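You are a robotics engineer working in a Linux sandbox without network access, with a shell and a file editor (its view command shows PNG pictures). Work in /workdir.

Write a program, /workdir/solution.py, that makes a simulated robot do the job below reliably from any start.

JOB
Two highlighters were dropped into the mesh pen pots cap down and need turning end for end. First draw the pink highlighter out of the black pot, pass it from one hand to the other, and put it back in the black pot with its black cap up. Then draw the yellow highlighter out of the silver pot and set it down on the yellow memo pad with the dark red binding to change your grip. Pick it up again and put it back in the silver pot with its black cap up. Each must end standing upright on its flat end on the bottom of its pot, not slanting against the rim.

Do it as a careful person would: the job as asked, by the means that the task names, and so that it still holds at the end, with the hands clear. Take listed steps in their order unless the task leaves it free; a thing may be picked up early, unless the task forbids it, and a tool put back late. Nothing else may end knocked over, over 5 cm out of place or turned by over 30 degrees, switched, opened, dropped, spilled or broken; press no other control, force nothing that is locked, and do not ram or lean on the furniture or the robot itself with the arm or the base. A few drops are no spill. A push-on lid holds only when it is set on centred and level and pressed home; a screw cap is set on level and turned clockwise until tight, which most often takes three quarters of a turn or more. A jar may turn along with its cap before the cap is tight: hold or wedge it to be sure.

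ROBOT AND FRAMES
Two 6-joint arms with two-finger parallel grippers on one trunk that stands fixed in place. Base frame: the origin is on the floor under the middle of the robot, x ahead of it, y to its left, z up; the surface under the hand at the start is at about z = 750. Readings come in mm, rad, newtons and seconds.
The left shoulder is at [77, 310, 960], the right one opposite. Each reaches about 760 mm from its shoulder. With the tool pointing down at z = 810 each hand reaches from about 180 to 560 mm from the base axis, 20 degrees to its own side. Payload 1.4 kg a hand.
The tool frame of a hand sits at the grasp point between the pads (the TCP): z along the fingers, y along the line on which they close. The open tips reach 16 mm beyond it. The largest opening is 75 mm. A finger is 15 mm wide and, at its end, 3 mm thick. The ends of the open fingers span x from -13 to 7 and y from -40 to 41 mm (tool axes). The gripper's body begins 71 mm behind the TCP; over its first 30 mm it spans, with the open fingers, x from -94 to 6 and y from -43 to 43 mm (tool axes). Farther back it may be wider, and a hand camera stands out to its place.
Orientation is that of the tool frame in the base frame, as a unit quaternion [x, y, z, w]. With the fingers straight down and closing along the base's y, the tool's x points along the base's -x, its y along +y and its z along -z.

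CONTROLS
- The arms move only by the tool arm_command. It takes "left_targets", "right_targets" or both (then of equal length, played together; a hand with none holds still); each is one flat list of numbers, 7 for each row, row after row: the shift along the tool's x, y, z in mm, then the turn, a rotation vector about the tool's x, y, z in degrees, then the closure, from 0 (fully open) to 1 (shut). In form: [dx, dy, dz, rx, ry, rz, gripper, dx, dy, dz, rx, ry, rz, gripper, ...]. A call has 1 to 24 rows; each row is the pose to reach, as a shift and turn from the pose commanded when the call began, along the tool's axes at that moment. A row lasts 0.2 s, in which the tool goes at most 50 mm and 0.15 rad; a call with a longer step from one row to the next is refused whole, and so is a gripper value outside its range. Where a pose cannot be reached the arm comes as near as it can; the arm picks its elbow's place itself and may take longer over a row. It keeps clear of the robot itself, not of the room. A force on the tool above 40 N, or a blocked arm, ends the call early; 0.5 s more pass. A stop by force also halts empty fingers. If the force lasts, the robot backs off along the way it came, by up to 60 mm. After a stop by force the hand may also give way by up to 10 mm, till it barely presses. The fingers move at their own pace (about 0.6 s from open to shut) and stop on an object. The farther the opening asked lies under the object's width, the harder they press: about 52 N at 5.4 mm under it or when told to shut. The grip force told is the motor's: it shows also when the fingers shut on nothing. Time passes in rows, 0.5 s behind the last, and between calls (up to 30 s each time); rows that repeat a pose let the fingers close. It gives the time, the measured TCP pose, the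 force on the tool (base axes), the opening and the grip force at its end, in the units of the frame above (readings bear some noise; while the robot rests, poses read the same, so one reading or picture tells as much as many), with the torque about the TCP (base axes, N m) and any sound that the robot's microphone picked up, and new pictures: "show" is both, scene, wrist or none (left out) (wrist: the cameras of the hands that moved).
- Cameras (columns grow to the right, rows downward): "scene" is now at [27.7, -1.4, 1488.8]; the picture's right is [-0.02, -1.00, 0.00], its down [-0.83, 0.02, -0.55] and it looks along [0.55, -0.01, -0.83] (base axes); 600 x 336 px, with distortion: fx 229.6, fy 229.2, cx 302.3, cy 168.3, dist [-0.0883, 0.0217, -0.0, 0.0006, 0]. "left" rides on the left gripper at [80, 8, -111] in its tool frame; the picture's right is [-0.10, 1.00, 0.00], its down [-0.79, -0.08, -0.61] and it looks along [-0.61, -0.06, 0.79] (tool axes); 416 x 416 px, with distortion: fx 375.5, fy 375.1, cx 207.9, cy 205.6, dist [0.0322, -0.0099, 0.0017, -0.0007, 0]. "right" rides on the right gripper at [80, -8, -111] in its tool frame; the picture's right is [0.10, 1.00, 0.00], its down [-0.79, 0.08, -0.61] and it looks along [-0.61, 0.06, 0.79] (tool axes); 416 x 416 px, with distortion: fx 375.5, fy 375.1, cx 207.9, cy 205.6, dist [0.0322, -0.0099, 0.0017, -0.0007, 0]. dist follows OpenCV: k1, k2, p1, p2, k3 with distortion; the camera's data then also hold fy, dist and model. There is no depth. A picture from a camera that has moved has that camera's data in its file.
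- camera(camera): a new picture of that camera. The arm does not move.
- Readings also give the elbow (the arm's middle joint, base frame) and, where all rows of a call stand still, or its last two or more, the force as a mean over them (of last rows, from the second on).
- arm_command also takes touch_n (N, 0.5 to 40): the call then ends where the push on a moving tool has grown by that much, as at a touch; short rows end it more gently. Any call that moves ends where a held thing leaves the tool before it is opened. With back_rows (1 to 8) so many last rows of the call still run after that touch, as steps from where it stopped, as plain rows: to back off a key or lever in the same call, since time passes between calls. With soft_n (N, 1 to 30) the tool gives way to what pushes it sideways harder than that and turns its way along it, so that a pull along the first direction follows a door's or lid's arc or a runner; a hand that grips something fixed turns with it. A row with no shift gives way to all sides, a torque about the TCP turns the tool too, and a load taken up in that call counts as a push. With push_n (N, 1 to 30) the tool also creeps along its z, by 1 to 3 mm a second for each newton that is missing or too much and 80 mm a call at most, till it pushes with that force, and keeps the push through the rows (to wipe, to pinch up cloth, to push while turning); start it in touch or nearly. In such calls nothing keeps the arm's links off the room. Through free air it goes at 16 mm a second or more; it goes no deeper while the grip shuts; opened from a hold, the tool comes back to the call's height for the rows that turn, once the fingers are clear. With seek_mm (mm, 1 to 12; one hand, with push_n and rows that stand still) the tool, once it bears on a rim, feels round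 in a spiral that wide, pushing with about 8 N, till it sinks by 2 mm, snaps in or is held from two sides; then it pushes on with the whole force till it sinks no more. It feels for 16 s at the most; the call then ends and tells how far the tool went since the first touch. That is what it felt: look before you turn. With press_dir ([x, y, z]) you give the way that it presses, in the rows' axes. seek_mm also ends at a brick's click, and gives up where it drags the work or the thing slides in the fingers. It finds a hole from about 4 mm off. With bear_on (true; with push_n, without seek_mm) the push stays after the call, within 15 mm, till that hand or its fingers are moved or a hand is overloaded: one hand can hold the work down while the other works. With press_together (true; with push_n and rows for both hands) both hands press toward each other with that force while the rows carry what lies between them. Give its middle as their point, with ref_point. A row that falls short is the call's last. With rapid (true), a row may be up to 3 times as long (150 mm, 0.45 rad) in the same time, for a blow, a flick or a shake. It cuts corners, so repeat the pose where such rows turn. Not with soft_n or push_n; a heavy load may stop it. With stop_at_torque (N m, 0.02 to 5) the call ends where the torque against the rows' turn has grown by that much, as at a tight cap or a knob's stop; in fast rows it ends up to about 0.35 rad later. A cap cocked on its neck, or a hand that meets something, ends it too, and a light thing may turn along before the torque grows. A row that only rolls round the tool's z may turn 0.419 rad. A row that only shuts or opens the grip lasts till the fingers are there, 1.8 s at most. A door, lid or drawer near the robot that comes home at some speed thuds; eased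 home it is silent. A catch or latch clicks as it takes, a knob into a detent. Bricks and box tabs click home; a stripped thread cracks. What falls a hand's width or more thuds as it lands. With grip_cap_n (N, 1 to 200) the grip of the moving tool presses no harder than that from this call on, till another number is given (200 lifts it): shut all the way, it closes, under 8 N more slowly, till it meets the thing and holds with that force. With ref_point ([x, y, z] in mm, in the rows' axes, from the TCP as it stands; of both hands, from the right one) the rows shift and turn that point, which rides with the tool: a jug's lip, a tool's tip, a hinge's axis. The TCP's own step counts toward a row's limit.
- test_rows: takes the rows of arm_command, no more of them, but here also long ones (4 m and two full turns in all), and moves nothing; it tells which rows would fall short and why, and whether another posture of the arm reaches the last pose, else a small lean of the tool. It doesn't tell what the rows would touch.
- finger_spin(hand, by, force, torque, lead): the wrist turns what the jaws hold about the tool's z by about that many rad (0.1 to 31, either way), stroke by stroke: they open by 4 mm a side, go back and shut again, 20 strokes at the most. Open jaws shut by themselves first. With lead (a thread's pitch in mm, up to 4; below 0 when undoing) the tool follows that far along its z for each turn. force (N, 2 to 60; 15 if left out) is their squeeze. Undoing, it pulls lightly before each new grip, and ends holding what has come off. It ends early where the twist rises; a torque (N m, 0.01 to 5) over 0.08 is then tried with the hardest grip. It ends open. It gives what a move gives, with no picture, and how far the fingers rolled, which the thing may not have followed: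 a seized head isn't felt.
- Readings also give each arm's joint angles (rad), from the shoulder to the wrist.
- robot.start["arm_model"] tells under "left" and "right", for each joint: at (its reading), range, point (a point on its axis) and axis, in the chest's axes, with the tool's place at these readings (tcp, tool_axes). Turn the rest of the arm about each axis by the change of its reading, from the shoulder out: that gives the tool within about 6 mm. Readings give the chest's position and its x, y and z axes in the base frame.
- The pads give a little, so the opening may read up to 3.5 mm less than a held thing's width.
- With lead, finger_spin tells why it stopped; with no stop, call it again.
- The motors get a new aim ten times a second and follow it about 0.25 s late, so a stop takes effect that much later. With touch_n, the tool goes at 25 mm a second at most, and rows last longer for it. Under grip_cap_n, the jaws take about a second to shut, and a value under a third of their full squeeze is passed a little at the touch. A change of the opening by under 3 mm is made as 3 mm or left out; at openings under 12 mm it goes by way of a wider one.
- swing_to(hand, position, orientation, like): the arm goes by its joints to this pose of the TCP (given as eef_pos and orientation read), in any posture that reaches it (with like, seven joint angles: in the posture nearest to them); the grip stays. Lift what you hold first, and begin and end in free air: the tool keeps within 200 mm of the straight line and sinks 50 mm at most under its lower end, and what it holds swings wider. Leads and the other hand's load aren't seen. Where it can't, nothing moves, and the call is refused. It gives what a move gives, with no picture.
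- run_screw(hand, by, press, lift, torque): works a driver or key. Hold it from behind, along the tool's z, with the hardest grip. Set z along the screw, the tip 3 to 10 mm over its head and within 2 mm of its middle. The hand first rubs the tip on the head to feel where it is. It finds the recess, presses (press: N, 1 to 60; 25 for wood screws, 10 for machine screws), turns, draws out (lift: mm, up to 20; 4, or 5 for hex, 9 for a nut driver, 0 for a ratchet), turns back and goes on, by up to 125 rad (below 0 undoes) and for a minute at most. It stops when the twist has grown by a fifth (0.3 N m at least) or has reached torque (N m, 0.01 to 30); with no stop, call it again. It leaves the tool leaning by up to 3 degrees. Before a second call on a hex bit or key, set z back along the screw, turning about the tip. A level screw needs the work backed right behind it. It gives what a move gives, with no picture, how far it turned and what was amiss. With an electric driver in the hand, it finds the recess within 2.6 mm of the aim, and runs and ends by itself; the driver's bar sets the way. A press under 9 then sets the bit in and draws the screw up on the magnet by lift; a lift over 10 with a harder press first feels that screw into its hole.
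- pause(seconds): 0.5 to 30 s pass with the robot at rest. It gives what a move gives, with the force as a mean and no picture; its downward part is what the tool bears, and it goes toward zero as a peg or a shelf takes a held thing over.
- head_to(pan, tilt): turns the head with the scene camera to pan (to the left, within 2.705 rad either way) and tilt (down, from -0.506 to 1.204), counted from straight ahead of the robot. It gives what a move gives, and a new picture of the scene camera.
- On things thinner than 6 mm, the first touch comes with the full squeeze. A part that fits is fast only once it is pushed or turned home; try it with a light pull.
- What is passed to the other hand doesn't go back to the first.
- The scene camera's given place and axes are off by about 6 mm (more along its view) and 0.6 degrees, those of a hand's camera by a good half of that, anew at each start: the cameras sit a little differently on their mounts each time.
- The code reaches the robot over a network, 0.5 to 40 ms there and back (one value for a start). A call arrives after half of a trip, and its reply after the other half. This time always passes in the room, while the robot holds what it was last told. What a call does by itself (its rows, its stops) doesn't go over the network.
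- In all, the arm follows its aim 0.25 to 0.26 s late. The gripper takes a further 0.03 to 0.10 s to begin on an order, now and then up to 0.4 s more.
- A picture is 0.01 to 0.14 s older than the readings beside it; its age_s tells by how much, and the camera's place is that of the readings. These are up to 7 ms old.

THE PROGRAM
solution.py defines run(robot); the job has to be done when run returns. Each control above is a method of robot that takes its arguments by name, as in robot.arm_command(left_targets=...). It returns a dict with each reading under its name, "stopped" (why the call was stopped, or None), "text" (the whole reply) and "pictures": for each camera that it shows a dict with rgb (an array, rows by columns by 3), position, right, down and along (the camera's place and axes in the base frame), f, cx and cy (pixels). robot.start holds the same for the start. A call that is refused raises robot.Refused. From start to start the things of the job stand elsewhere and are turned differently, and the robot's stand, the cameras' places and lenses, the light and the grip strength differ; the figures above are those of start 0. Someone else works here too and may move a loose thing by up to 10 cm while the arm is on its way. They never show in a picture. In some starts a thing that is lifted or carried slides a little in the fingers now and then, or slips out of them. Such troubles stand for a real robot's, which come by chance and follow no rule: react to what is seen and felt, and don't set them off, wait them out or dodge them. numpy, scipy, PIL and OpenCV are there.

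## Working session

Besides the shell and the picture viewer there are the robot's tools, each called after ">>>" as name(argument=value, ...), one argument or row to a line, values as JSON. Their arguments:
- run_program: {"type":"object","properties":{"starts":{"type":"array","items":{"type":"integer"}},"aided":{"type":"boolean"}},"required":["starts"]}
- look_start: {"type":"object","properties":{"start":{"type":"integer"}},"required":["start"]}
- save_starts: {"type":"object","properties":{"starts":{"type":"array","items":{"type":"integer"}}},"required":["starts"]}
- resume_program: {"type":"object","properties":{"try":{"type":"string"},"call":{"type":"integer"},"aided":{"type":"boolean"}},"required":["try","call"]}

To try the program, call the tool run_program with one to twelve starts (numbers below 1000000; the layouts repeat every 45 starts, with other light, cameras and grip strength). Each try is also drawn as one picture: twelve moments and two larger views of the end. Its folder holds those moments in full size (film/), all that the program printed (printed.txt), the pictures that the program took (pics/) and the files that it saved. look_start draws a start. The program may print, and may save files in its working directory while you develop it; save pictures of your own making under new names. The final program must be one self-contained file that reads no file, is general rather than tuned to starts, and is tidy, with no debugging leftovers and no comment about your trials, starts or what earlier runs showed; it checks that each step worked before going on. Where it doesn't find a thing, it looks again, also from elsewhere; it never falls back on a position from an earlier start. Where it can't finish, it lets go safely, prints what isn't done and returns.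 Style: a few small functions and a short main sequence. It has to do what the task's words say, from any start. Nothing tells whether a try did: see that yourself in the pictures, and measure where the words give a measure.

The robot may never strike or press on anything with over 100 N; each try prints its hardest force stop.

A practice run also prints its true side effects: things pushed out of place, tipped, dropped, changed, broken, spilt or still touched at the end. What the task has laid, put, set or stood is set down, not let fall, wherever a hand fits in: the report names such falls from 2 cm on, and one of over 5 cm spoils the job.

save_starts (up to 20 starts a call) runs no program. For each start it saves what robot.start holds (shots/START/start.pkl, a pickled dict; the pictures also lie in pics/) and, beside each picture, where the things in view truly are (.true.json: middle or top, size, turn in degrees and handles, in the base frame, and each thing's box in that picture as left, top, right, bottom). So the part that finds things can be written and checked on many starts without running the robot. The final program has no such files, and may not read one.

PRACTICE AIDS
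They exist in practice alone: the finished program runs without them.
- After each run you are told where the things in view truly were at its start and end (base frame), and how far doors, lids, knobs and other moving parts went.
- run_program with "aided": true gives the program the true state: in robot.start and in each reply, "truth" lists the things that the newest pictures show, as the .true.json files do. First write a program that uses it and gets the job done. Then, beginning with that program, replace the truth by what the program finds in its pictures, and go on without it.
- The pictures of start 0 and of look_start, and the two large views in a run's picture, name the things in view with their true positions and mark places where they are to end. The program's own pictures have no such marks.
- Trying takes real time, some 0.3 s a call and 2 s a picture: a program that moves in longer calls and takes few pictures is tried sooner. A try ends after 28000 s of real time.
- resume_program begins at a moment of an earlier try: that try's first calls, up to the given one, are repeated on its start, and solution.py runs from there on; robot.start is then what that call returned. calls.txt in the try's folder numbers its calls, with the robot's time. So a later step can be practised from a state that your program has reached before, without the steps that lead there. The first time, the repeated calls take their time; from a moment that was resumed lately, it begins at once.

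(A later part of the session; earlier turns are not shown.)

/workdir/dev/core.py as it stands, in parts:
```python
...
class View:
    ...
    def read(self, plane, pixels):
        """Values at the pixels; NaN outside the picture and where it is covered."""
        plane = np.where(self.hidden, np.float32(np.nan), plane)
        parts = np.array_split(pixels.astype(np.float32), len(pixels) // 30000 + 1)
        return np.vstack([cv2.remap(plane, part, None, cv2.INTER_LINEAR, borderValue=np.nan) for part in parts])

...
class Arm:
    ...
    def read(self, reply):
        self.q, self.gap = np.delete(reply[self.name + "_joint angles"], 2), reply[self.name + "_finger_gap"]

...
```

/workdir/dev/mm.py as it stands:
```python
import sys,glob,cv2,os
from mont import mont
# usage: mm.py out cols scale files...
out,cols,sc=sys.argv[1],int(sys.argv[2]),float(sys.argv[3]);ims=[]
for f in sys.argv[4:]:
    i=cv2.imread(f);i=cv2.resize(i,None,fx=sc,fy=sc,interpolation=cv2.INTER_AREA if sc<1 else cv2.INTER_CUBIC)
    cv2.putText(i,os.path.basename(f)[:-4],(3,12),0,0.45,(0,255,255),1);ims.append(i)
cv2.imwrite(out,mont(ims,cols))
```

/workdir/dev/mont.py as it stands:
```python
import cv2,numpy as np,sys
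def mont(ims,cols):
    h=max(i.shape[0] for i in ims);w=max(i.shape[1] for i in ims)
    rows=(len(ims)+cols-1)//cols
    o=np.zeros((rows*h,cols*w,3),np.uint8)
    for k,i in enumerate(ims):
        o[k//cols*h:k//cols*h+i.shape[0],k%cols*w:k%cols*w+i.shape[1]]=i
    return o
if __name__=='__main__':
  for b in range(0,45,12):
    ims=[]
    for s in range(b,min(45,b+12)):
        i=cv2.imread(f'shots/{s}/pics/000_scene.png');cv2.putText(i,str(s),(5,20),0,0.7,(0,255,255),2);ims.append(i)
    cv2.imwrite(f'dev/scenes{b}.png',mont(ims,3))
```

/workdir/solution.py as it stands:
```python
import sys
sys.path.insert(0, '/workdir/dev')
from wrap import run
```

>>> run_program(
  starts=[72,69,458,28,30,36],
)

```text
start 72: the program ran to its end; ended at 273 s after 205 calls; force stops 0; side effects: none; picture: runs/032_start72/film.png
truly, at the start (base frame, mm): highlighter middle [482.0, 198.0, 816.0], turned 77.0 degrees; pen pot top [491.0, 196.0, 754.0], turned 78.0 degrees; highlighter middle [450.0, -138.0, 815.0], turned -169.0 degrees; memo pad middle [340.0, 66.0, 754.0], turned 108.0 degrees; artificial flower bunch middle [307.0, 511.0, 852.0], turned 4.0 degrees; flower pot middle [323.0, 528.0, 781.0], turned 4.0 degrees; marker cap middle [442.0, 515.0, 862.0], turned 83.0 degrees; marker cap middle [456.0, 515.0, 862.0], turned 90.0 degrees; pen pot middle [450.0, -130.0, 799.0], turned 0.0 degrees; marker cap middle [453.0, 557.0, 861.0], turned 180.0 degrees; highlighter cap middle [450.0, -113.0, 773.0], turned -169.0 degrees; black-capped marker middle [443.0, 496.0, 814.0], turned 83.0 degrees; blue-capped marker middle [456.0, 496.0, 814.0], turned 90.0 degrees; red-capped marker middle [454.0, 538.0, 814.0], turned 180.0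 degrees; ballpoint cap middle [541.0, 459.0, 865.0], turned 90.0 degrees; ballpoint cap middle [541.0, 495.0, 862.0], turned 89.0 degrees
truly, at the end (base frame, mm): highlighter middle [490.0, 198.0, 815.0], turned 91.0 degrees; highlighter middle [448.0, -131.0, 815.0], turned 6.0 degrees; memo pad middle [340.0, 66.0, 754.0], turned 108.0 degrees; pen pot spare top [450.0, -130.0, 754.0], turned 0.0 degrees; artificial flower bunch middle [307.0, 511.0, 852.0], turned 4.0 degrees; marker cap middle [442.0, 515.0, 862.0], turned 83.0 degrees; marker cap middle [453.0, 557.0, 861.0], turned 180.0 degrees; ballpoint cap middle [541.0, 459.0, 865.0], turned 90.0 degrees; flower pot middle [323.0, 528.0, 781.0], turned 4.0 degrees; highlighter cap middle [490.0, 198.0, 864.0], turned 91.0 degrees; ballpoint cap middle [541.0, 495.0, 862.0], turned 89.0 degrees; ballpoint cap middle [561.0, 459.0, 865.0], turned 22.0 degrees; red-capped marker middle [454.0, 538.0, 814.0], turned 180.0 degrees; ballpoint cap middle [564.0, 495.0, 862.0], turned 8.0 degrees; highlighter cap middle [448.0, -131.0, 864.0], turned 6.0 degrees; pen stand middle [500.0, 509.0, 791.0], turned 0.0 degrees
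[203] Both highlighters stand cap up in their pots.

start 69: the program ran to its end; ended at 275 s after 210 calls; force stops 0; side effects: none; picture: runs/032_start69/film.png
truly, at the start (base frame, mm): highlighter middle [530.0, 117.0, 816.0], turned 31.0 degrees; pen pot top [535.0, 109.0, 754.0], turned 31.0 degrees; highlighter middle [450.0, -138.0, 815.0], turned -169.0 degrees; memo pad middle [366.0, 106.0, 754.0], turned 1.0 degrees; pen pot spare top [450.0, -130.0, 754.0], turned 0.0 degrees; pen pot middle [450.0, -130.0, 799.0], turned 0.0 degrees; highlighter cap middle [450.0, -113.0, 773.0], turned -169.0 degrees; pen pot middle [535.0, 109.0, 799.0], turned 31.0 degrees; highlighter cap middle [544.0, 96.0, 773.0], turned 31.0 degrees; artificial flower bunch middle [307.0, 511.0, 852.0], turned 4.0 degrees; ballpoint cap middle [541.0, 459.0, 865.0], turned 90.0 degrees; marker cap middle [442.0, 515.0, 862.0], turned 83.0 degrees; marker cap middle [456.0, 515.0, 862.0], turned 90.0 degrees; black-capped marker middle [443.0, 496.0, 814.0], turned 83.0 degrees; blue-capped marker middle [456.0, 496.0, 814.0], turned 90.0 degrees; ballpoint cap middle [561.0, 459.0, 865.0], turned 22.0 degrees
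truly, at the end (base frame, mm): highlighter middle [534.0, 108.0, 815.0], turned 105.0 degrees; pen pot top [535.0, 109.0, 754.0], turned 31.0 degrees; highlighter middle [446.0, -132.0, 815.0], turned 19.0 degrees; memo pad middle [366.0, 106.0, 754.0], turned 1.0 degrees; pen pot spare top [450.0, -130.0, 754.0], turned 0.0 degrees; artificial flower bunch middle [307.0, 511.0, 852.0], turned 4.0 degrees; marker cap middle [442.0, 515.0, 862.0], turned 83.0 degrees; marker cap middle [456.0, 515.0, 862.0], turned 90.0 degrees; marker cap middle [453.0, 557.0, 861.0], turned 180.0 degrees; ballpoint cap middle [541.0, 459.0, 865.0], turned 90.0 degrees; blue-capped marker middle [456.0, 496.0, 814.0], turned 90.0 degrees; flower pot middle [323.0, 528.0, 781.0], turned 4.0 degrees; ballpoint cap middle [541.0, 495.0, 862.0], turned 89.0 degrees; red-capped marker middle [454.0, 538.0, 814.0], turned 180.0 degrees; highlighter cap middle [446.0, -132.0, 864.0], turned 19.0 degrees; pen stand middle [500.0, 509.0, 791.0], turned 0.0 degrees
[208] Both highlighters stand cap up in their pots.

start 458: the program ran to its end; ended at 368 s after 259 calls; force stops 0; side effects: none; picture: runs/032_start458/film.png
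truly, at the start (base frame, mm): highlighter middle [610.0, 258.0, 816.0], turned -163.0 degrees; pen pot top [607.0, 267.0, 754.0], turned -162.0 degrees; highlighter middle [554.0, 3.0, 815.0], turned -19.0 degrees; memo pad middle [457.0, 166.0, 754.0], turned -89.0 degrees; pen pot spare top [550.0, -4.0, 754.0], turned 151.0 degrees; artificial flower bunch middle [357.0, 561.0, 852.0], turned 4.0 degrees; pen pot middle [550.0, -4.0, 799.0], turned 151.0 degrees; highlighter cap middle [542.0, -19.0, 773.0], turned -19.0 degrees; pen pot middle [607.0, 267.0, 799.0], turned -162.0 degrees; highlighter cap middle [602.0, 282.0, 773.0], turned -163.0 degrees; marker cap middle [492.0, 565.0, 862.0], turned 83.0 degrees; marker cap middle [506.0, 565.0, 862.0], turned 90.0 degrees; flower pot middle [373.0, 578.0, 781.0], turned 4.0 degrees; blue-capped marker middle [506.0, 546.0, 814.0], turned 90.0 degrees; ballpoint cap middle [591.0, 509.0, 865.0], turned 90.0 degrees; red-capped marker middle [504.0, 588.0, 814.0], turned 180.0 degrees
truly, at the end (base frame, mm): highlighter middle [607.0, 262.0, 815.0], turned -174.0 degrees; highlighter middle [549.0, -6.0, 815.0], turned 48.0 degrees; memo pad middle [461.0, 169.0, 754.0], turned -89.0 degrees; artificial flower bunch middle [357.0, 561.0, 852.0], turned 4.0 degrees; flower pot middle [373.0, 578.0, 781.0], turned 4.0 degrees; ballpoint cap middle [591.0, 509.0, 865.0], turned 90.0 degrees; ballpoint cap middle [611.0, 509.0, 865.0], turned 22.0 degrees; highlighter cap middle [607.0, 262.0, 864.0], turned -174.0 degrees; ballpoint cap middle [614.0, 545.0, 862.0], turned 8.0 degrees; pen stand middle [550.0, 559.0, 791.0], turned 0.0 degrees; ballpoint pen middle [607.0, 527.0, 816.0], turned 22.0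 degrees; pen pot middle [608.0, 264.0, 799.0], turned -167.0 degrees; ballpoint pen middle [610.0, 567.0, 814.0], turned 8.0 degrees
[257] Both highlighters stand cap up in their pots.

start 28: the program ran to its end; ended at 284 s after 205 calls; force stops 0; side effects: none; picture: runs/032_start28/film.png
truly, at the start (base frame, mm): highlighter middle [556.0, 245.0, 816.0], turned -154.0 degrees; pen pot top [552.0, 253.0, 754.0], turned -154.0 degrees; highlighter middle [518.0, -19.0, 815.0], turned -83.0 degrees; memo pad middle [319.0, 63.0, 754.0], turned -163.0 degrees; pen pot spare top [510.0, -18.0, 754.0], turned 87.0 degrees; pen pot middle [552.0, 253.0, 799.0], turned -154.0 degrees; pen pot middle [510.0, -18.0, 799.0], turned 87.0 degrees; highlighter cap middle [493.0, -17.0, 773.0], turned -83.0 degrees; highlighter cap middle [545.0, 267.0, 773.0], turned -154.0 degrees; artificial flower bunch middle [307.0, 561.0, 852.0], turned 4.0 degrees; ballpoint cap middle [541.0, 509.0, 865.0], turned 90.0 degrees; marker cap middle [442.0, 565.0, 862.0], turned 83.0 degrees; marker cap middle [456.0, 565.0, 862.0], turned 90.0 degrees; black-capped marker middle [443.0, 546.0, 814.0], turned 83.0 degrees; ballpoint cap middle [561.0, 509.0, 865.0], turned 22.0 degrees; blue-capped marker middle [456.0, 546.0, 814.0], turned 90.0 degrees
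truly, at the end (base frame, mm): highlighter middle [538.0, 244.0, 815.0], turned -147.0 degrees; pen pot top [552.0, 253.0, 754.0], turned -154.0 degrees; highlighter middle [508.0, -18.0, 815.0], turned 28.0 degrees; memo pad middle [319.0, 63.0, 754.0], turned -163.0 degrees; artificial flower bunch middle [307.0, 561.0, 852.0], turned 4.0 degrees; marker cap middle [442.0, 565.0, 862.0], turned 83.0 degrees; marker cap middle [456.0, 565.0, 862.0], turned 90.0 degrees; ballpoint cap middle [541.0, 509.0, 865.0], turned 90.0 degrees; black-capped marker middle [443.0, 546.0, 814.0], turned 83.0 degrees; highlighter cap middle [538.0, 244.0, 864.0], turned -147.0 degrees; blue-capped marker middle [456.0, 546.0, 814.0], turned 90.0 degrees; ballpoint cap middle [561.0, 509.0, 865.0], turned 22.0 degrees; flower pot middle [323.0, 578.0, 781.0], turned 4.0 degrees; red-capped marker middle [454.0, 588.0, 814.0], turned 180.0 degrees; pen stand middle [500.0, 559.0, 791.0], turned 0.0 degrees; pen pot middle [552.0, 253.0, 799.0], turned -154.0 degrees
[203] Both highlighters stand cap up in their pots.

start 30: the program ran to its end; ended at 286 s after 209 calls; force stops 0; side effects: none; picture: runs/032_start30/film.png
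truly, at the start (base frame, mm): highlighter middle [531.0, 136.0, 816.0], turned 66.0 degrees; pen pot top [539.0, 133.0, 754.0], turned 67.0 degrees; highlighter middle [500.0, -88.0, 815.0], turned -169.0 degrees; memo pad middle [368.0, 64.0, 754.0], turned 51.0 degrees; pen pot spare top [500.0, -80.0, 754.0], turned 0.0 degrees; artificial flower bunch middle [357.0, 561.0, 852.0], turned 4.0 degrees; flower pot middle [373.0, 578.0, 781.0], turned 4.0 degrees; marker cap middle [492.0, 565.0, 862.0], turned 83.0 degrees; marker cap middle [506.0, 565.0, 862.0], turned 90.0 degrees; marker cap middle [503.0, 607.0, 861.0], turned 180.0 degrees; black-capped marker middle [493.0, 546.0, 814.0], turned 83.0 degrees; blue-capped marker middle [506.0, 546.0, 814.0], turned 90.0 degrees; red-capped marker middle [504.0, 588.0, 814.0], turned 180.0 degrees; pen pot middle [500.0, -80.0, 799.0], turned 0.0 degrees; highlighter cap middle [500.0, -63.0, 773.0], turned -169.0 degrees; ballpoint cap middle [591.0, 509.0, 865.0], turned 90.0 degrees
truly, at the end (base frame, mm): highlighter middle [541.0, 128.0, 815.0], turned 82.0 degrees; pen pot top [538.0, 134.0, 754.0], turned 67.0 degrees; highlighter middle [498.0, -81.0, 815.0], turned 67.0 degrees; memo pad middle [368.0, 64.0, 754.0], turned 51.0 degrees; pen pot spare top [500.0, -80.0, 754.0], turned 0.0 degrees; artificial flower bunch middle [357.0, 561.0, 852.0], turned 4.0 degrees; flower pot middle [373.0, 578.0, 781.0], turned 4.0 degrees; highlighter cap middle [541.0, 128.0, 864.0], turned 82.0 degrees; highlighter cap middle [498.0, -81.0, 864.0], turned 67.0 degrees; pen stand middle [550.0, 559.0, 791.0], turned 0.0 degrees; pen pot middle [538.0, 134.0, 799.0], turned 67.0 degrees; pen pot middle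 [500.0, -80.0, 799.0], turned 0.0 degrees
[207] Both highlighters stand cap up in their pots.

start 36: the program ran to its end; ended at 285 s after 209 calls; force stops 0; side effects: none; picture: runs/032_start36/film.png
truly, at the start (base frame, mm): highlighter middle [530.0, 134.0, 816.0], turned 127.0 degrees; pen pot top [537.0, 140.0, 754.0], turned 127.0 degrees; highlighter middle [433.0, -96.0, 815.0], turned 153.0 degrees; memo pad middle [347.0, 130.0, 754.0], turned 66.0 degrees; pen pot spare top [438.0, -89.0, 754.0], turned -38.0 degrees; artificial flower bunch middle [307.0, 511.0, 852.0], turned 4.0 degrees; marker cap middle [442.0, 515.0, 862.0], turned 83.0 degrees; pen pot middle [438.0, -89.0, 799.0], turned -38.0 degrees; flower pot middle [323.0, 528.0, 781.0], turned 4.0 degrees; marker cap middle [456.0, 515.0, 862.0], turned 90.0 degrees; marker cap middle [453.0, 557.0, 861.0], turned 180.0 degrees; highlighter cap middle [448.0, -76.0, 773.0], turned 153.0 degrees; black-capped marker middle [443.0, 496.0, 814.0], turned 83.0 degrees; blue-capped marker middle [456.0, 496.0, 814.0], turned 90.0 degrees; red-capped marker middle [454.0, 538.0, 814.0], turned 180.0 degrees; ballpoint cap middle [541.0, 459.0, 865.0], turned 90.0 degrees
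truly, at the end (base frame, mm): highlighter middle [532.0, 137.0, 815.0], turned -137.0 degrees; pen pot top [534.0, 138.0, 754.0], turned 129.0 degrees; highlighter middle [437.0, -88.0, 815.0], turned 45.0 degrees; memo pad middle [347.0, 130.0, 754.0], turned 67.0 degrees; artificial flower bunch middle [307.0, 511.0, 852.0], turned 4.0 degrees; marker cap middle [442.0, 515.0, 862.0], turned 83.0 degrees; marker cap middle [453.0, 557.0, 861.0], turned 180.0 degrees; black-capped marker middle [443.0, 496.0, 814.0], turned 83.0 degrees; ballpoint cap middle [541.0, 459.0, 865.0], turned 90.0 degrees; flower pot middle [323.0, 528.0, 781.0], turned 4.0 degrees; ballpoint cap middle [541.0, 495.0, 862.0], turned 89.0 degrees; ballpoint cap middle [561.0, 459.0, 865.0], turned 22.0 degrees; red-capped marker middle [454.0, 538.0, 814.0], turned 180.0 degrees; ballpoint cap middle [564.0, 495.0, 862.0], turned 8.0 degrees; pen stand middle [500.0, 509.0, 791.0], turned 0.0 degrees; highlighter cap middle [532.0, 137.0, 864.0], turned -137.0 degrees
[207] Both highlighters stand cap up in their pots.
```

```bash
cd /workdir/runs; for d in 032_*; do echo $d; grep -c Setback $d/trace.txt; awk '/LOCATE/{c=1} /PICK|STAND|LAY|HAND_OVER|CARRY/{c=0} c&&/fit .* (yellow|pink) share/{print "  ",$4,$5,$7}' $d/trace.txt | tr '\n' ' '; echo; done; cat ../dev/last.py; cat 032_start69/printed.txt; ls 032_start69
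```

```text
032_start28
0
   16 pink 0.74    47 pink 0.75    51 yellow 0.70    60 yellow 0.82    79 yellow 0.59    83 pink 0.73 
032_start30
0
   16 pink 0.70    47 pink 0.67    51 yellow 0.55    60 yellow 0.82    79 yellow 0.65    83 pink 0.63 
032_start36
0
   16 pink 0.63    47 pink 0.69    51 yellow 0.63    60 yellow 0.87    79 yellow 0.53    83 pink 0.63 
032_start458
0
   16 pink 0.76    23 pink 0.41    57 pink 0.52    61 yellow 0.59    70 yellow 0.91    89 yellow 0.69    93 pink 0.60 
032_start69
0
   17 pink 0.59    48 pink 0.51    52 yellow 0.64    61 yellow 0.87    80 yellow 0.65    84 pink 0.61 
032_start72
0
   16 pink 0.68    47 pink 0.61    50 yellow 0.68    59 yellow 0.91    78 yellow 0.55    82 pink 0.68 
import sys, glob, os, re
from PIL import Image, ImageDraw
run = sys.argv[1]
dirs = sorted(glob.glob(f'/workdir/runs/{run}_start*'), key=lambda d:int(d.split('start')[1]))
S=250
W=Image.new('RGB',(S*6, S*((len(dirs)+1)//2)))
for i,d in enumerate(dirs):
    fs = sorted(f for f in glob.glob(d+'/pics/*') if f.endswith(('.png','.jpg')) and 'scene' not in f)
    for j,f in enumerate([fs[-4],fs[-3],fs[-1]]):
        im = Image.open(f).convert('RGB').resize((S,S), Image.LANCZOS).point(lambda v:min(255,int(v*1.4)))
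        ImageDraw.Draw(im).text((3,3), d.split('_')[-1]+' '+os.path.basename(f), fill=(255,255,0))
        W.paste(im, ((i%2*3+j)*S, i//2*S))
W.save(f'/workdir/dev/last_{run}.png')
[208] Both highlighters stand cap up in their pots.
calls.txt
film
film.png
log.pkl
ov
pics
printed.txt
solution.py
trace.txt
```

```bash
cd /workdir/dev; R=../runs/032_start458; python mm.py z.png 4 0.5 $R/ov/021.jpg $R/ov/022.jpg $R/ov/023.jpg $R/ov/024.jpg; grep -v glide $R/trace.txt | sed -n 18,42p | cut -c1-170
```

```text
[50 65s]  fit 14 black pot share 0.70 moved [ 3.2  0.9 -1.8  0.1 -0.   0. ] [613.2 255.9 748.2]
[53 69s]  fit 15 black pot share 0.67 moved [-2.3  0.2  1.1 -0.1 -0.  -0. ] [612.7 255.2 751.1]
[53 69s]  fit 16 pink share 0.76 moved [ 0.9  0.   1.  -0.1 -0.1  0. ] mid[614.8 249.1 812. ] ax[-15.9  47.9 -86.3] tilt 149.7
[53 69s] PICK pink
[53 69s]  plan bring the black pot nearer 11.2 [7]
[53 69s] CARRY_POT left pink
[53 69s] LOCATE black pot
[56 73s]  fit 18 black pot share 0.64 moved [ 2.3  0.8 -1.5  0.  -0.   0. ] [612.3 255.8 748.5]
[56 73s]  plan carry the black pot 1.0 [0, 6]
[59 78s]  fit 19 black pot share 0.55 moved [-0.7  3.3  0.4  0.1 -0.1  0. ] [614.3 258.3 750.4]
[63 83s]  grip left 0.0 gap 2.9
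[72 101s]  grip left 26 gap 25.8
[73 103s] LOCATE black pot
[76 106s]  fit 20 black pot share 0.57 moved [ 1.8  2.  -0.1 -0.  -0.   0. ] [386.8   2.  749.9]
[76 106s] LOCATE pink
[82 114s]  fit 21 black pot share 0.63 moved [-1.4  1.9 -1.2 -0.  -0.   0. ] [383.6   1.9 748.8]
[85 120s]  fit 22 black pot share 0.66 moved [ 0.3  0.7 -0.6 -0.1 -0.  -0. ] [385.3   0.7 749.4]
[85 120s]  fit 23 pink share 0.41 moved [-0.1  0.1  0.8 -0.   0.2 -1.1] mid[382.5  -3.7 810.8] ax[ -9.3  53.1 -84.2] tilt 147.4
[85 120s] PICK pink
[85 120s]  plan grip the pink pen 6.4 [1, 14, 18]
[85 120s] CLOSE_ON right alpha -20.0 skew 0.0 end [4.4 0.  1.6] flat mid[382.5  -3.7 811.4] ax[ -9.3  53.1 -84.2] tilt 147.4
[88 126s]  fit 25 pink share 0.79 moved [ 0.6  0.2  0.   0.2  0.3 -0. ] mid[383.9  -2.  812.3] ax[ -9.7  53.4 -84. ] tilt 147.1
[88 126s]  fit 26 pink share 0.74 moved [ 0.   0.   2.6  0.2  0.1 -0. ] mid[383.5  -0.5 810.3] ax[-10.   53.6 -83.8] tilt 147.0
[90 128s]  fit 27 pink share 0.48 moved [-0.1  2.1  0.2 -0.1  0.1 -0. ] mid[383.3  -2.6 811.8] ax[ -9.6  53.6 -83.9] tilt 147.0
[90 128s]  fit 28 pink share 0.48 moved [ 1.1 -0.4  6.4  0.  -0.   0. ] mid[382.2   1.7 807. ] ax[ -9.7  53.5 -83.9] tilt 147.1
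```

View /workdir/dev/z.png

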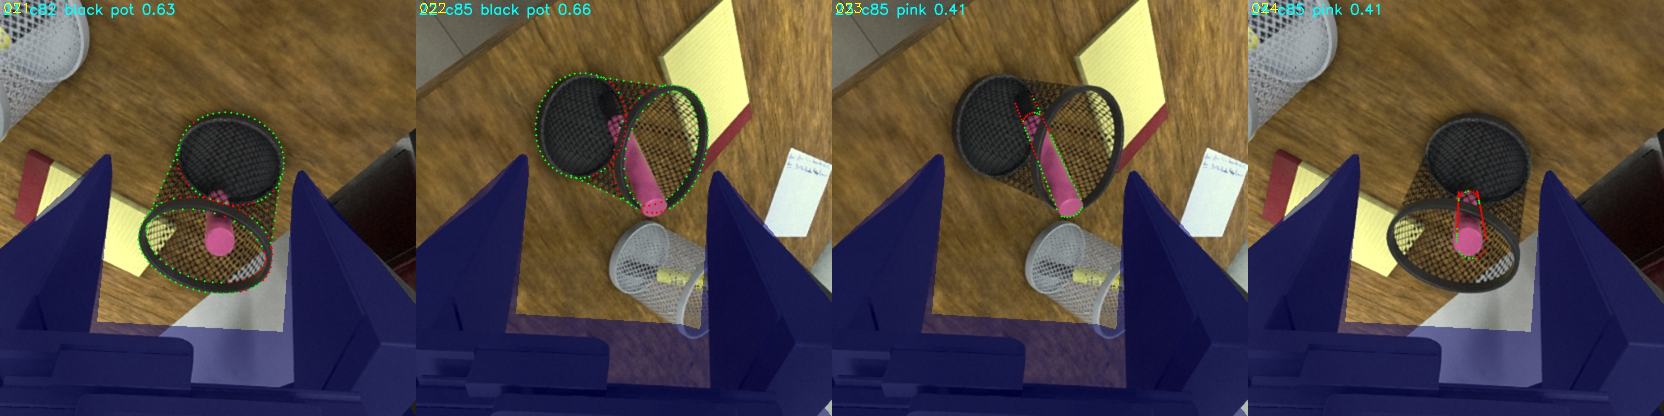

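```bash
cd /workdir; cp dev/core.py solution.py; cp dev/core.py dev/final_v2.py; python -m pyflakes solution.py 2>/dev/null; python -c "import ast;ast.parse(open('solution.py').read())"; grep -n "open(\|pickle\|imwrite\|truth" solution.py; md5sum solution.py
```

```text
aa5dd18a4104ff48ecd341d7b25ef1a3  solution.py
```

>>> run_program(
  starts=[73,74,76,77,78,80,81,82,83,85],
)

```text
start 73: the program ran to its end; ended at 289 s after 211 calls; force stops 0; side effects: none; picture: runs/033_start73/film.png
truly, at the start (base frame, mm): highlighter middle [556.0, 245.0, 816.0], turned -154.0 degrees; highlighter middle [518.0, -19.0, 815.0], turned -83.0 degrees; memo pad middle [319.0, 63.0, 754.0], turned -163.0 degrees; pen pot spare top [510.0, -18.0, 754.0], turned 87.0 degrees; artificial flower bunch middle [307.0, 561.0, 852.0], turned 4.0 degrees; flower pot middle [323.0, 578.0, 781.0], turned 4.0 degrees; marker cap middle [442.0, 565.0, 862.0], turned 83.0 degrees; marker cap middle [456.0, 565.0, 862.0], turned 90.0 degrees; marker cap middle [453.0, 607.0, 861.0], turned 180.0 degrees; black-capped marker middle [443.0, 546.0, 814.0], turned 83.0 degrees; blue-capped marker middle [456.0, 546.0, 814.0], turned 90.0 degrees; red-capped marker middle [454.0, 588.0, 814.0], turned 180.0 degrees; ballpoint cap middle [541.0, 509.0, 865.0], turned 90.0 degrees; pen pot middle [510.0, -18.0, 799.0], turned 87.0 degrees; highlighter cap middle [493.0, -17.0, 773.0], turned -83.0 degrees; ballpoint cap middle [541.0, 545.0, 862.0], turned 89.0 degrees
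truly, at the end (base frame, mm): highlighter middle [546.0, 238.0, 815.0], turned -145.0 degrees; pen pot top [551.0, 253.0, 754.0], turned -153.0 degrees; highlighter middle [508.0, -17.0, 815.0], turned 29.0 degrees; memo pad middle [319.0, 63.0, 754.0], turned -163.0 degrees; artificial flower bunch middle [307.0, 561.0, 852.0], turned 4.0 degrees; marker cap middle [442.0, 565.0, 862.0], turned 83.0 degrees; marker cap middle [456.0, 565.0, 862.0], turned 90.0 degrees; ballpoint cap middle [541.0, 509.0, 865.0], turned 90.0 degrees; black-capped marker middle [443.0, 546.0, 814.0], turned 83.0 degrees; blue-capped marker middle [456.0, 546.0, 814.0], turned 90.0 degrees; flower pot middle [323.0, 578.0, 781.0], turned 4.0 degrees; highlighter cap middle [546.0, 238.0, 864.0], turned -145.0 degrees; ballpoint cap middle [561.0, 509.0, 865.0], turned 22.0 degrees; red-capped marker middle [454.0, 588.0, 814.0], turned 180.0 degrees; pen stand middle [500.0, 559.0, 791.0], turned 0.0 degrees; pen pot middle [551.0, 253.0, 799.0], turned -153.0 degrees
Both highlighters stand cap up in their pots.

start 74: the program ran to its end; ended at 276 s after 203 calls; force stops 0; side effects: none; picture: runs/033_start74/film.png
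truly, at the start (base frame, mm): highlighter middle [429.0, 260.0, 816.0], turned 103.0 degrees; highlighter middle [400.0, -88.0, 815.0], turned -169.0 degrees; memo pad middle [375.0, 112.0, 754.0], turned 50.0 degrees; pen pot spare top [400.0, -80.0, 754.0], turned 0.0 degrees; artificial flower bunch middle [257.0, 561.0, 852.0], turned 4.0 degrees; marker cap middle [392.0, 565.0, 862.0], turned 83.0 degrees; marker cap middle [406.0, 565.0, 862.0], turned 90.0 degrees; flower pot middle [273.0, 578.0, 781.0], turned 4.0 degrees; marker cap middle [403.0, 607.0, 861.0], turned 180.0 degrees; pen pot middle [400.0, -80.0, 799.0], turned 0.0 degrees; black-capped marker middle [393.0, 546.0, 814.0], turned 83.0 degrees; highlighter cap middle [400.0, -63.0, 773.0], turned -169.0 degrees; blue-capped marker middle [406.0, 546.0, 814.0], turned 90.0 degrees; red-capped marker middle [404.0, 588.0, 814.0], turned 180.0 degrees; ballpoint cap middle [491.0, 509.0, 865.0], turned 90.0 degrees; ballpoint cap middle [491.0, 545.0, 862.0], turned 89.0 degrees
truly, at the end (base frame, mm): highlighter middle [438.0, 263.0, 815.0], turned 113.0 degrees; pen pot top [438.0, 262.0, 754.0], turned 103.0 degrees; highlighter middle [404.0, -76.0, 815.0], turned -5.0 degrees; memo pad middle [375.0, 112.0, 754.0], turned 50.0 degrees; pen pot spare top [400.0, -80.0, 754.0], turned 0.0 degrees; highlighter cap middle [438.0, 263.0, 864.0], turned 113.0 degrees; marker cap middle [392.0, 565.0, 862.0], turned 83.0 degrees; artificial flower bunch middle [257.0, 561.0, 852.0], turned 4.0 degrees; marker cap middle [406.0, 565.0, 862.0], turned 90.0 degrees; pen pot middle [438.0, 262.0, 799.0], turned 103.0 degrees; ballpoint cap middle [491.0, 545.0, 862.0], turned 89.0 degrees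; blue-capped marker middle [406.0, 546.0, 814.0], turned 90.0 degrees; marker cap middle [403.0, 607.0, 861.0], turned 180.0 degrees; ballpoint cap middle [514.0, 545.0, 862.0], turned 8.0 degrees; red-capped marker middle [404.0, 588.0, 814.0], turned 180.0 degrees; flower pot middle [273.0, 578.0, 781.0], turned 4.0 degrees
Both highlighters stand cap up in their pots.

start 76: the program ran to its end; ended at 275 s after 209 calls; force stops 0; side effects: none; picture: runs/033_start76/film.png
truly, at the start (base frame, mm): highlighter middle [502.0, 219.0, 816.0], turned -121.0 degrees; pen pot top [494.0, 223.0, 754.0], turned -121.0 degrees; highlighter middle [450.0, -138.0, 815.0], turned -169.0 degrees; memo pad middle [351.0, 107.0, 754.0], turned 3.0 degrees; pen pot middle [494.0, 223.0, 799.0], turned -121.0 degrees; highlighter cap middle [480.0, 231.0, 773.0], turned -121.0 degrees; pen pot middle [450.0, -130.0, 799.0], turned 0.0 degrees; highlighter cap middle [450.0, -113.0, 773.0], turned -169.0 degrees; artificial flower bunch middle [307.0, 511.0, 852.0], turned 4.0 degrees; marker cap middle [442.0, 515.0, 862.0], turned 83.0 degrees; ballpoint cap middle [541.0, 459.0, 865.0], turned 90.0 degrees; marker cap middle [456.0, 515.0, 862.0], turned 90.0 degrees; ballpoint cap middle [561.0, 459.0, 865.0], turned 22.0 degrees; blue-capped marker middle [456.0, 496.0, 814.0], turned 90.0 degrees; ballpoint cap middle [541.0, 495.0, 862.0], turned 89.0 degrees; flower pot middle [323.0, 528.0, 781.0], turned 4.0 degrees
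truly, at the end (base frame, mm): highlighter middle [490.0, 224.0, 815.0], turned -147.0 degrees; pen pot top [494.0, 223.0, 754.0], turned -121.0 degrees; highlighter middle [452.0, -129.0, 815.0], turned 2.0 degrees; memo pad middle [351.0, 107.0, 754.0], turned 3.0 degrees; pen pot spare top [450.0, -130.0, 754.0], turned 0.0 degrees; artificial flower bunch middle [307.0, 511.0, 852.0], turned 4.0 degrees; marker cap middle [453.0, 557.0, 861.0], turned 180.0 degrees; highlighter cap middle [490.0, 224.0, 864.0], turned -147.0 degrees; ballpoint cap middle [541.0, 459.0, 865.0], turned 90.0 degrees; flower pot middle [323.0, 528.0, 781.0], turned 4.0 degrees; ballpoint cap middle [541.0, 495.0, 862.0], turned 89.0 degrees; ballpoint cap middle [561.0, 459.0, 865.0], turned 22.0 degrees; red-capped marker middle [454.0, 538.0, 814.0], turned 180.0 degrees; ballpoint cap middle [564.0, 495.0, 862.0], turned 8.0 degrees; highlighter cap middle [452.0, -129.0, 864.0], turned 2.0 degrees; pen stand middle [500.0, 509.0, 791.0], turned 0.0 degrees
Both highlighters stand cap up in their pots.

start 77: the program ran to its end; ended at 291 s after 223 calls; force stops 0; side effects: none; picture: runs/033_start77/film.png
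truly, at the start (base frame, mm): highlighter middle [594.0, 238.0, 816.0], turned -176.0 degrees; pen pot top [593.0, 247.0, 754.0], turned -176.0 degrees; highlighter middle [571.0, -71.0, 815.0], turned -134.0 degrees; memo pad middle [365.0, 51.0, 754.0], turned 79.0 degrees; artificial flower bunch middle [357.0, 561.0, 852.0], turned 4.0 degrees; flower pot middle [373.0, 578.0, 781.0], turned 4.0 degrees; marker cap middle [492.0, 565.0, 862.0], turned 83.0 degrees; marker cap middle [506.0, 565.0, 862.0], turned 90.0 degrees; marker cap middle [503.0, 607.0, 861.0], turned 180.0 degrees; black-capped marker middle [493.0, 546.0, 814.0], turned 83.0 degrees; blue-capped marker middle [506.0, 546.0, 814.0], turned 90.0 degrees; red-capped marker middle [504.0, 588.0, 814.0], turned 180.0 degrees; ballpoint cap middle [591.0, 509.0, 865.0], turned 90.0 degrees; pen pot middle [566.0, -64.0, 799.0], turned 35.0 degrees; ballpoint cap middle [591.0, 545.0, 862.0], turned 89.0 degrees; highlighter cap middle [556.0, -50.0, 773.0], turned -134.0 degrees
truly, at the end (base frame, mm): highlighter middle [583.0, 234.0, 815.0], turned 72.0 degrees; pen pot top [593.0, 246.0, 754.0], turned -176.0 degrees; highlighter middle [568.0, -63.0, 815.0], turned 26.0 degrees; memo pad middle [365.0, 51.0, 754.0], turned 79.0 degrees; pen pot spare top [566.0, -64.0, 754.0], turned 35.0 degrees; artificial flower bunch middle [357.0, 561.0, 852.0], turned 4.0 degrees; marker cap middle [506.0, 565.0, 862.0], turned 90.0 degrees; flower pot middle [373.0, 578.0, 781.0], turned 4.0 degrees; ballpoint cap middle [591.0, 509.0, 865.0], turned 90.0 degrees; highlighter cap middle [583.0, 234.0, 864.0], turned 72.0 degrees; ballpoint cap middle [611.0, 509.0, 865.0], turned 22.0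 degrees; pen stand middle [550.0, 559.0, 791.0], turned 0.0 degrees; pen pot middle [593.0, 246.0, 799.0], turned -176.0 degrees; highlighter cap middle [568.0, -63.0, 864.0], turned 26.0 degrees
Both highlighters stand cap up in their pots.

start 78: the program ran to its end; ended at 271 s after 207 calls; force stops 0; side effects: none; picture: runs/033_start78/film.png
truly, at the start (base frame, mm): highlighter middle [474.0, 200.0, 816.0], turned 105.0 degrees; highlighter middle [450.0, -138.0, 815.0], turned -169.0 degrees; memo pad middle [332.0, 137.0, 754.0], turned -137.0 degrees; pen pot spare top [450.0, -130.0, 754.0], turned 0.0 degrees; artificial flower bunch middle [307.0, 511.0, 852.0], turned 4.0 degrees; flower pot middle [323.0, 528.0, 781.0], turned 4.0 degrees; marker cap middle [442.0, 515.0, 862.0], turned 83.0 degrees; marker cap middle [456.0, 515.0, 862.0], turned 90.0 degrees; pen pot middle [450.0, -130.0, 799.0], turned 0.0 degrees; marker cap middle [453.0, 557.0, 861.0], turned 180.0 degrees; highlighter cap middle [450.0, -113.0, 773.0], turned -169.0 degrees; black-capped marker middle [443.0, 496.0, 814.0], turned 83.0 degrees; blue-capped marker middle [456.0, 496.0, 814.0], turned 90.0 degrees; red-capped marker middle [454.0, 538.0, 814.0], turned 180.0 degrees; ballpoint cap middle [541.0, 459.0, 865.0], turned 90.0 degrees; ballpoint cap middle [541.0, 495.0, 862.0], turned 89.0 degrees
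truly, at the end (base frame, mm): highlighter middle [483.0, 201.0, 815.0], turned 122.0 degrees; highlighter middle [451.0, -128.0, 815.0], turned 5.0 degrees; memo pad middle [332.0, 137.0, 754.0], turned -137.0 degrees; artificial flower bunch middle [307.0, 511.0, 852.0], turned 4.0 degrees; marker cap middle [453.0, 557.0, 861.0], turned 180.0 degrees; ballpoint cap middle [541.0, 459.0, 865.0], turned 90.0 degrees; highlighter cap middle [483.0, 201.0, 864.0], turned 122.0 degrees; flower pot middle [323.0, 528.0, 781.0], turned 4.0 degrees; ballpoint cap middle [541.0, 495.0, 862.0], turned 89.0 degrees; red-capped marker middle [454.0, 538.0, 814.0], turned 180.0 degrees; ballpoint cap middle [564.0, 495.0, 862.0], turned 8.0 degrees; highlighter cap middle [451.0, -128.0, 864.0], turned 5.0 degrees; pen stand middle [500.0, 509.0, 791.0], turned 0.0 degrees; pen pot middle [483.0, 203.0, 799.0], turned 105.0 degrees; pen pot middle [450.0, -130.0, 799.0], turned 0.0 degrees; blue-capped fineliner pen middle [657.0, 428.0, 755.0], turned 114.0 degrees
Both highlighters stand cap up in their pots.

start 80: the program ran to its end; ended at 281 s after 210 calls; force stops 0; side effects: none; picture: runs/033_start80/film.png
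truly, at the start (base frame, mm): highlighter middle [449.0, 62.0, 816.0], turned -88.0 degrees; pen pot top [440.0, 61.0, 754.0], turned -88.0 degrees; highlighter middle [400.0, -188.0, 815.0], turned -169.0 degrees; memo pad middle [293.0, -27.0, 754.0], turned 152.0 degrees; pen pot spare top [400.0, -180.0, 754.0], turned 0.0 degrees; artificial flower bunch middle [257.0, 461.0, 852.0], turned 4.0 degrees; marker cap middle [392.0, 465.0, 862.0], turned 83.0 degrees; marker cap middle [406.0, 465.0, 862.0], turned 90.0 degrees; marker cap middle [403.0, 507.0, 861.0], turned 180.0 degrees; black-capped marker middle [393.0, 446.0, 814.0], turned 83.0 degrees; flower pot middle [273.0, 478.0, 781.0], turned 4.0 degrees; blue-capped marker middle [406.0, 446.0, 814.0], turned 90.0 degrees; pen pot middle [400.0, -180.0, 799.0], turned 0.0 degrees; red-capped marker middle [404.0, 488.0, 814.0], turned 180.0 degrees; ballpoint cap middle [491.0, 409.0, 865.0], turned 90.0 degrees; ballpoint cap middle [491.0, 445.0, 862.0], turned 89.0 degrees
truly, at the end (base frame, mm): highlighter middle [439.0, 61.0, 815.0], turned 72.0 degrees; pen pot top [440.0, 61.0, 754.0], turned -88.0 degrees; highlighter middle [396.0, -181.0, 815.0], turned -4.0 degrees; memo pad middle [293.0, -27.0, 754.0], turned 152.0 degrees; pen pot spare top [400.0, -180.0, 754.0], turned 0.0 degrees; artificial flower bunch middle [257.0, 461.0, 852.0], turned 4.0 degrees; marker cap middle [392.0, 465.0, 862.0], turned 83.0 degrees; marker cap middle [406.0, 465.0, 862.0], turned 90.0 degrees; marker cap middle [403.0, 507.0, 861.0], turned 180.0 degrees; ballpoint cap middle [491.0, 409.0, 865.0], turned 90.0 degrees; blue-capped marker middle [406.0, 446.0, 814.0], turned 90.0 degrees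; ballpoint cap middle [491.0, 445.0, 862.0], turned 89.0 degrees; highlighter cap middle [396.0, -181.0, 864.0], turned -4.0 degrees; ballpoint cap middle [511.0, 409.0, 865.0], turned 22.0 degrees; red-capped marker middle [404.0, 488.0, 814.0], turned 180.0 degrees; flower pot middle [273.0, 478.0, 781.0], turned 4.0 degrees
Both highlighters stand cap up in their pots.

start 81: the program ran to its end; ended at 300 s after 226 calls; force stops 0; side effects: none; picture: runs/033_start81/film.png
truly, at the start (base frame, mm): highlighter middle [530.0, 134.0, 816.0], turned 127.0 degrees; pen pot top [537.0, 140.0, 754.0], turned 127.0 degrees; highlighter middle [433.0, -96.0, 815.0], turned 153.0 degrees; memo pad middle [347.0, 130.0, 754.0], turned 66.0 degrees; pen pot spare top [438.0, -89.0, 754.0], turned -38.0 degrees; artificial flower bunch middle [307.0, 511.0, 852.0], turned 4.0 degrees; flower pot middle [323.0, 528.0, 781.0], turned 4.0 degrees; marker cap middle [442.0, 515.0, 862.0], turned 83.0 degrees; marker cap middle [456.0, 515.0, 862.0], turned 90.0 degrees; marker cap middle [453.0, 557.0, 861.0], turned 180.0 degrees; black-capped marker middle [443.0, 496.0, 814.0], turned 83.0 degrees; pen pot middle [438.0, -89.0, 799.0], turned -38.0 degrees; blue-capped marker middle [456.0, 496.0, 814.0], turned 90.0 degrees; red-capped marker middle [454.0, 538.0, 814.0], turned 180.0 degrees; highlighter cap middle [448.0, -76.0, 773.0], turned 153.0 degrees; ballpoint cap middle [541.0, 459.0, 865.0], turned 90.0 degrees
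truly, at the end (base frame, mm): highlighter middle [537.0, 137.0, 815.0], turned -140.0 degrees; pen pot top [535.0, 138.0, 754.0], turned 129.0 degrees; highlighter middle [434.0, -89.0, 815.0], turned 34.0 degrees; memo pad middle [347.0, 130.0, 754.0], turned 67.0 degrees; artificial flower bunch middle [307.0, 511.0, 852.0], turned 4.0 degrees; marker cap middle [442.0, 515.0, 862.0], turned 83.0 degrees; marker cap middle [453.0, 557.0, 861.0], turned 180.0 degrees; ballpoint cap middle [541.0, 459.0, 865.0], turned 90.0 degrees; blue-capped marker middle [456.0, 496.0, 814.0], turned 90.0 degrees; flower pot middle [323.0, 528.0, 781.0], turned 4.0 degrees; ballpoint cap middle [541.0, 495.0, 862.0], turned 89.0 degrees; ballpoint cap middle [561.0, 459.0, 865.0], turned 22.0 degrees; red-capped marker middle [454.0, 538.0, 814.0], turned 180.0 degrees; ballpoint cap middle [564.0, 495.0, 862.0], turned 8.0 degrees; pen stand middle [500.0, 509.0, 791.0], turned 0.0 degrees; highlighter cap middle [434.0, -89.0, 864.0], turned 34.0 degrees
Setback: left arm: the pen slipped out
Both highlighters stand cap up in their pots.

start 82: the program ran to its end; ended at 268 s after 196 calls; force stops 0; side effects: none; picture: runs/033_start82/film.png
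truly, at the start (base frame, mm): highlighter middle [453.0, 99.0, 816.0], turned -10.0 degrees; pen pot top [452.0, 90.0, 754.0], turned -10.0 degrees; highlighter middle [423.0, -27.0, 815.0], turned -95.0 degrees; memo pad middle [266.0, -114.0, 754.0], turned -8.0 degrees; pen pot spare top [415.0, -25.0, 754.0], turned 74.0 degrees; artificial flower bunch middle [257.0, 511.0, 852.0], turned 4.0 degrees; marker cap middle [392.0, 515.0, 862.0], turned 83.0 degrees; marker cap middle [406.0, 515.0, 862.0], turned 90.0 degrees; marker cap middle [403.0, 557.0, 861.0], turned 180.0 degrees; flower pot middle [273.0, 528.0, 781.0], turned 4.0 degrees; black-capped marker middle [393.0, 496.0, 814.0], turned 83.0 degrees; blue-capped marker middle [406.0, 496.0, 814.0], turned 90.0 degrees; red-capped marker middle [404.0, 538.0, 814.0], turned 180.0 degrees; ballpoint cap middle [491.0, 459.0, 865.0], turned 90.0 degrees; pen pot middle [415.0, -25.0, 799.0], turned 74.0 degrees; ballpoint cap middle [491.0, 495.0, 862.0], turned 89.0 degrees
truly, at the end (base frame, mm): highlighter middle [448.0, 93.0, 815.0], turned -48.0 degrees; pen pot top [452.0, 90.0, 754.0], turned -10.0 degrees; highlighter middle [415.0, -26.0, 815.0], turned 146.0 degrees; memo pad middle [266.0, -114.0, 754.0], turned -8.0 degrees; pen pot spare top [415.0, -25.0, 754.0], turned 74.0 degrees; marker cap middle [392.0, 515.0, 862.0], turned 83.0 degrees; artificial flower bunch middle [257.0, 511.0, 852.0], turned 4.0 degrees; marker cap middle [406.0, 515.0, 862.0], turned 90.0 degrees; ballpoint cap middle [491.0, 459.0, 865.0], turned 90.0 degrees; marker cap middle [403.0, 557.0, 861.0], turned 180.0 degrees; ballpoint cap middle [511.0, 459.0, 865.0], turned 22.0 degrees; black-capped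 marker middle [393.0, 496.0, 814.0], turned 83.0 degrees; blue-capped marker middle [406.0, 496.0, 814.0], turned 90.0 degrees; red-capped marker middle [404.0, 538.0, 814.0], turned 180.0 degrees; flower pot middle [273.0, 528.0, 781.0], turned 4.0 degrees; ballpoint cap middle [501.0, 558.0, 864.0], turned -89.0 degrees
Both highlighters stand cap up in their pots.

start 83: the program ran to its end; ended at 294 s after 218 calls; force stops 0; side effects: none; picture: runs/033_start83/film.png
truly, at the start (base frame, mm): highlighter middle [533.0, 253.0, 816.0], turned -65.0 degrees; highlighter middle [466.0, -116.0, 815.0], turned 179.0 degrees; memo pad middle [306.0, -73.0, 754.0], turned 96.0 degrees; artificial flower bunch middle [307.0, 511.0, 852.0], turned 4.0 degrees; marker cap middle [442.0, 515.0, 862.0], turned 83.0 degrees; flower pot middle [323.0, 528.0, 781.0], turned 4.0 degrees; marker cap middle [456.0, 515.0, 862.0], turned 90.0 degrees; marker cap middle [453.0, 557.0, 861.0], turned 180.0 degrees; black-capped marker middle [443.0, 496.0, 814.0], turned 83.0 degrees; pen pot middle [468.0, -108.0, 799.0], turned -11.0 degrees; blue-capped marker middle [456.0, 496.0, 814.0], turned 90.0 degrees; red-capped marker middle [454.0, 538.0, 814.0], turned 180.0 degrees; highlighter cap middle [471.0, -91.0, 773.0], turned 179.0 degrees; ballpoint cap middle [541.0, 459.0, 865.0], turned 90.0 degrees; ballpoint cap middle [541.0, 495.0, 862.0], turned 89.0 degrees; pen stand middle [500.0, 509.0, 791.0], turned 0.0 degrees
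truly, at the end (base frame, mm): highlighter middle [517.0, 241.0, 815.0], turned 60.0 degrees; pen pot top [525.0, 249.0, 754.0], turned -65.0 degrees; highlighter middle [469.0, -108.0, 815.0], turned 16.0 degrees; memo pad middle [306.0, -73.0, 754.0], turned 96.0 degrees; pen pot spare top [468.0, -108.0, 754.0], turned -11.0 degrees; artificial flower bunch middle [307.0, 511.0, 852.0], turned 4.0 degrees; marker cap middle [442.0, 515.0, 862.0], turned 83.0 degrees; marker cap middle [453.0, 557.0, 861.0], turned 180.0 degrees; ballpoint cap middle [541.0, 459.0, 865.0], turned 90.0 degrees; highlighter cap middle [517.0, 241.0, 864.0], turned 60.0 degrees; flower pot middle [323.0, 528.0, 781.0], turned 4.0 degrees; ballpoint cap middle [541.0, 495.0, 862.0], turned 89.0 degrees; red-capped marker middle [454.0, 538.0, 814.0], turned 180.0 degrees; ballpoint cap middle [564.0, 495.0, 862.0], turned 8.0 degrees; pen stand middle [500.0, 509.0, 791.0], turned 0.0 degrees; pen pot middle [525.0, 249.0, 799.0], turned -65.0 degrees
Both highlighters stand cap up in their pots.

start 85: the program ran to its end; ended at 286 s after 213 calls; force stops 0; side effects: none; picture: runs/033_start85/film.png
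truly, at the start (base frame, mm): highlighter middle [522.0, 182.0, 816.0], turned 106.0 degrees; pen pot top [531.0, 185.0, 754.0], turned 106.0 degrees; highlighter middle [515.0, -76.0, 815.0], turned -116.0 degrees; memo pad middle [362.0, 20.0, 754.0], turned 161.0 degrees; pen pot spare top [508.0, -71.0, 754.0], turned 53.0 degrees; artificial flower bunch middle [307.0, 511.0, 852.0], turned 4.0 degrees; flower pot middle [323.0, 528.0, 781.0], turned 4.0 degrees; marker cap middle [442.0, 515.0, 862.0], turned 83.0 degrees; marker cap middle [456.0, 515.0, 862.0], turned 90.0 degrees; marker cap middle [453.0, 557.0, 861.0], turned 180.0 degrees; black-capped marker middle [443.0, 496.0, 814.0], turned 83.0 degrees; blue-capped marker middle [456.0, 496.0, 814.0], turned 90.0 degrees; red-capped marker middle [454.0, 538.0, 814.0], turned 180.0 degrees; ballpoint cap middle [541.0, 459.0, 865.0], turned 90.0 degrees; ballpoint cap middle [541.0, 495.0, 862.0], turned 89.0 degrees; pen pot middle [508.0, -71.0, 799.0], turned 53.0 degrees
truly, at the end (base frame, mm): highlighter middle [529.0, 186.0, 815.0], turned 80.0 degrees; pen pot top [530.0, 185.0, 754.0], turned 106.0 degrees; highlighter middle [509.0, -70.0, 815.0], turned 13.0 degrees; memo pad middle [362.0, 20.0, 754.0], turned 161.0 degrees; pen pot spare top [508.0, -71.0, 754.0], turned 53.0 degrees; artificial flower bunch middle [307.0, 511.0, 852.0], turned 4.0 degrees; marker cap middle [442.0, 515.0, 862.0], turned 83.0 degrees; marker cap middle [456.0, 515.0, 862.0], turned 90.0 degrees; marker cap middle [453.0, 557.0, 861.0], turned 180.0 degrees; black-capped marker middle [443.0, 496.0, 814.0], turned 83.0 degrees; ballpoint cap middle [541.0, 459.0, 865.0], turned 90.0 degrees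; blue-capped marker middle [456.0, 496.0, 814.0], turned 90.0 degrees; flower pot middle [323.0, 528.0, 781.0], turned 4.0 degrees; ballpoint cap middle [561.0, 459.0, 865.0], turned 22.0 degrees; red-capped marker middle [454.0, 538.0, 814.0], turned 180.0 degrees; ballpoint cap middle [564.0, 495.0, 862.0], turned 8.0 degrees
Both highlighters stand cap up in their pots.
```

```bash
cd /workdir/dev; python last.py 033
```

```text
(no output)
```

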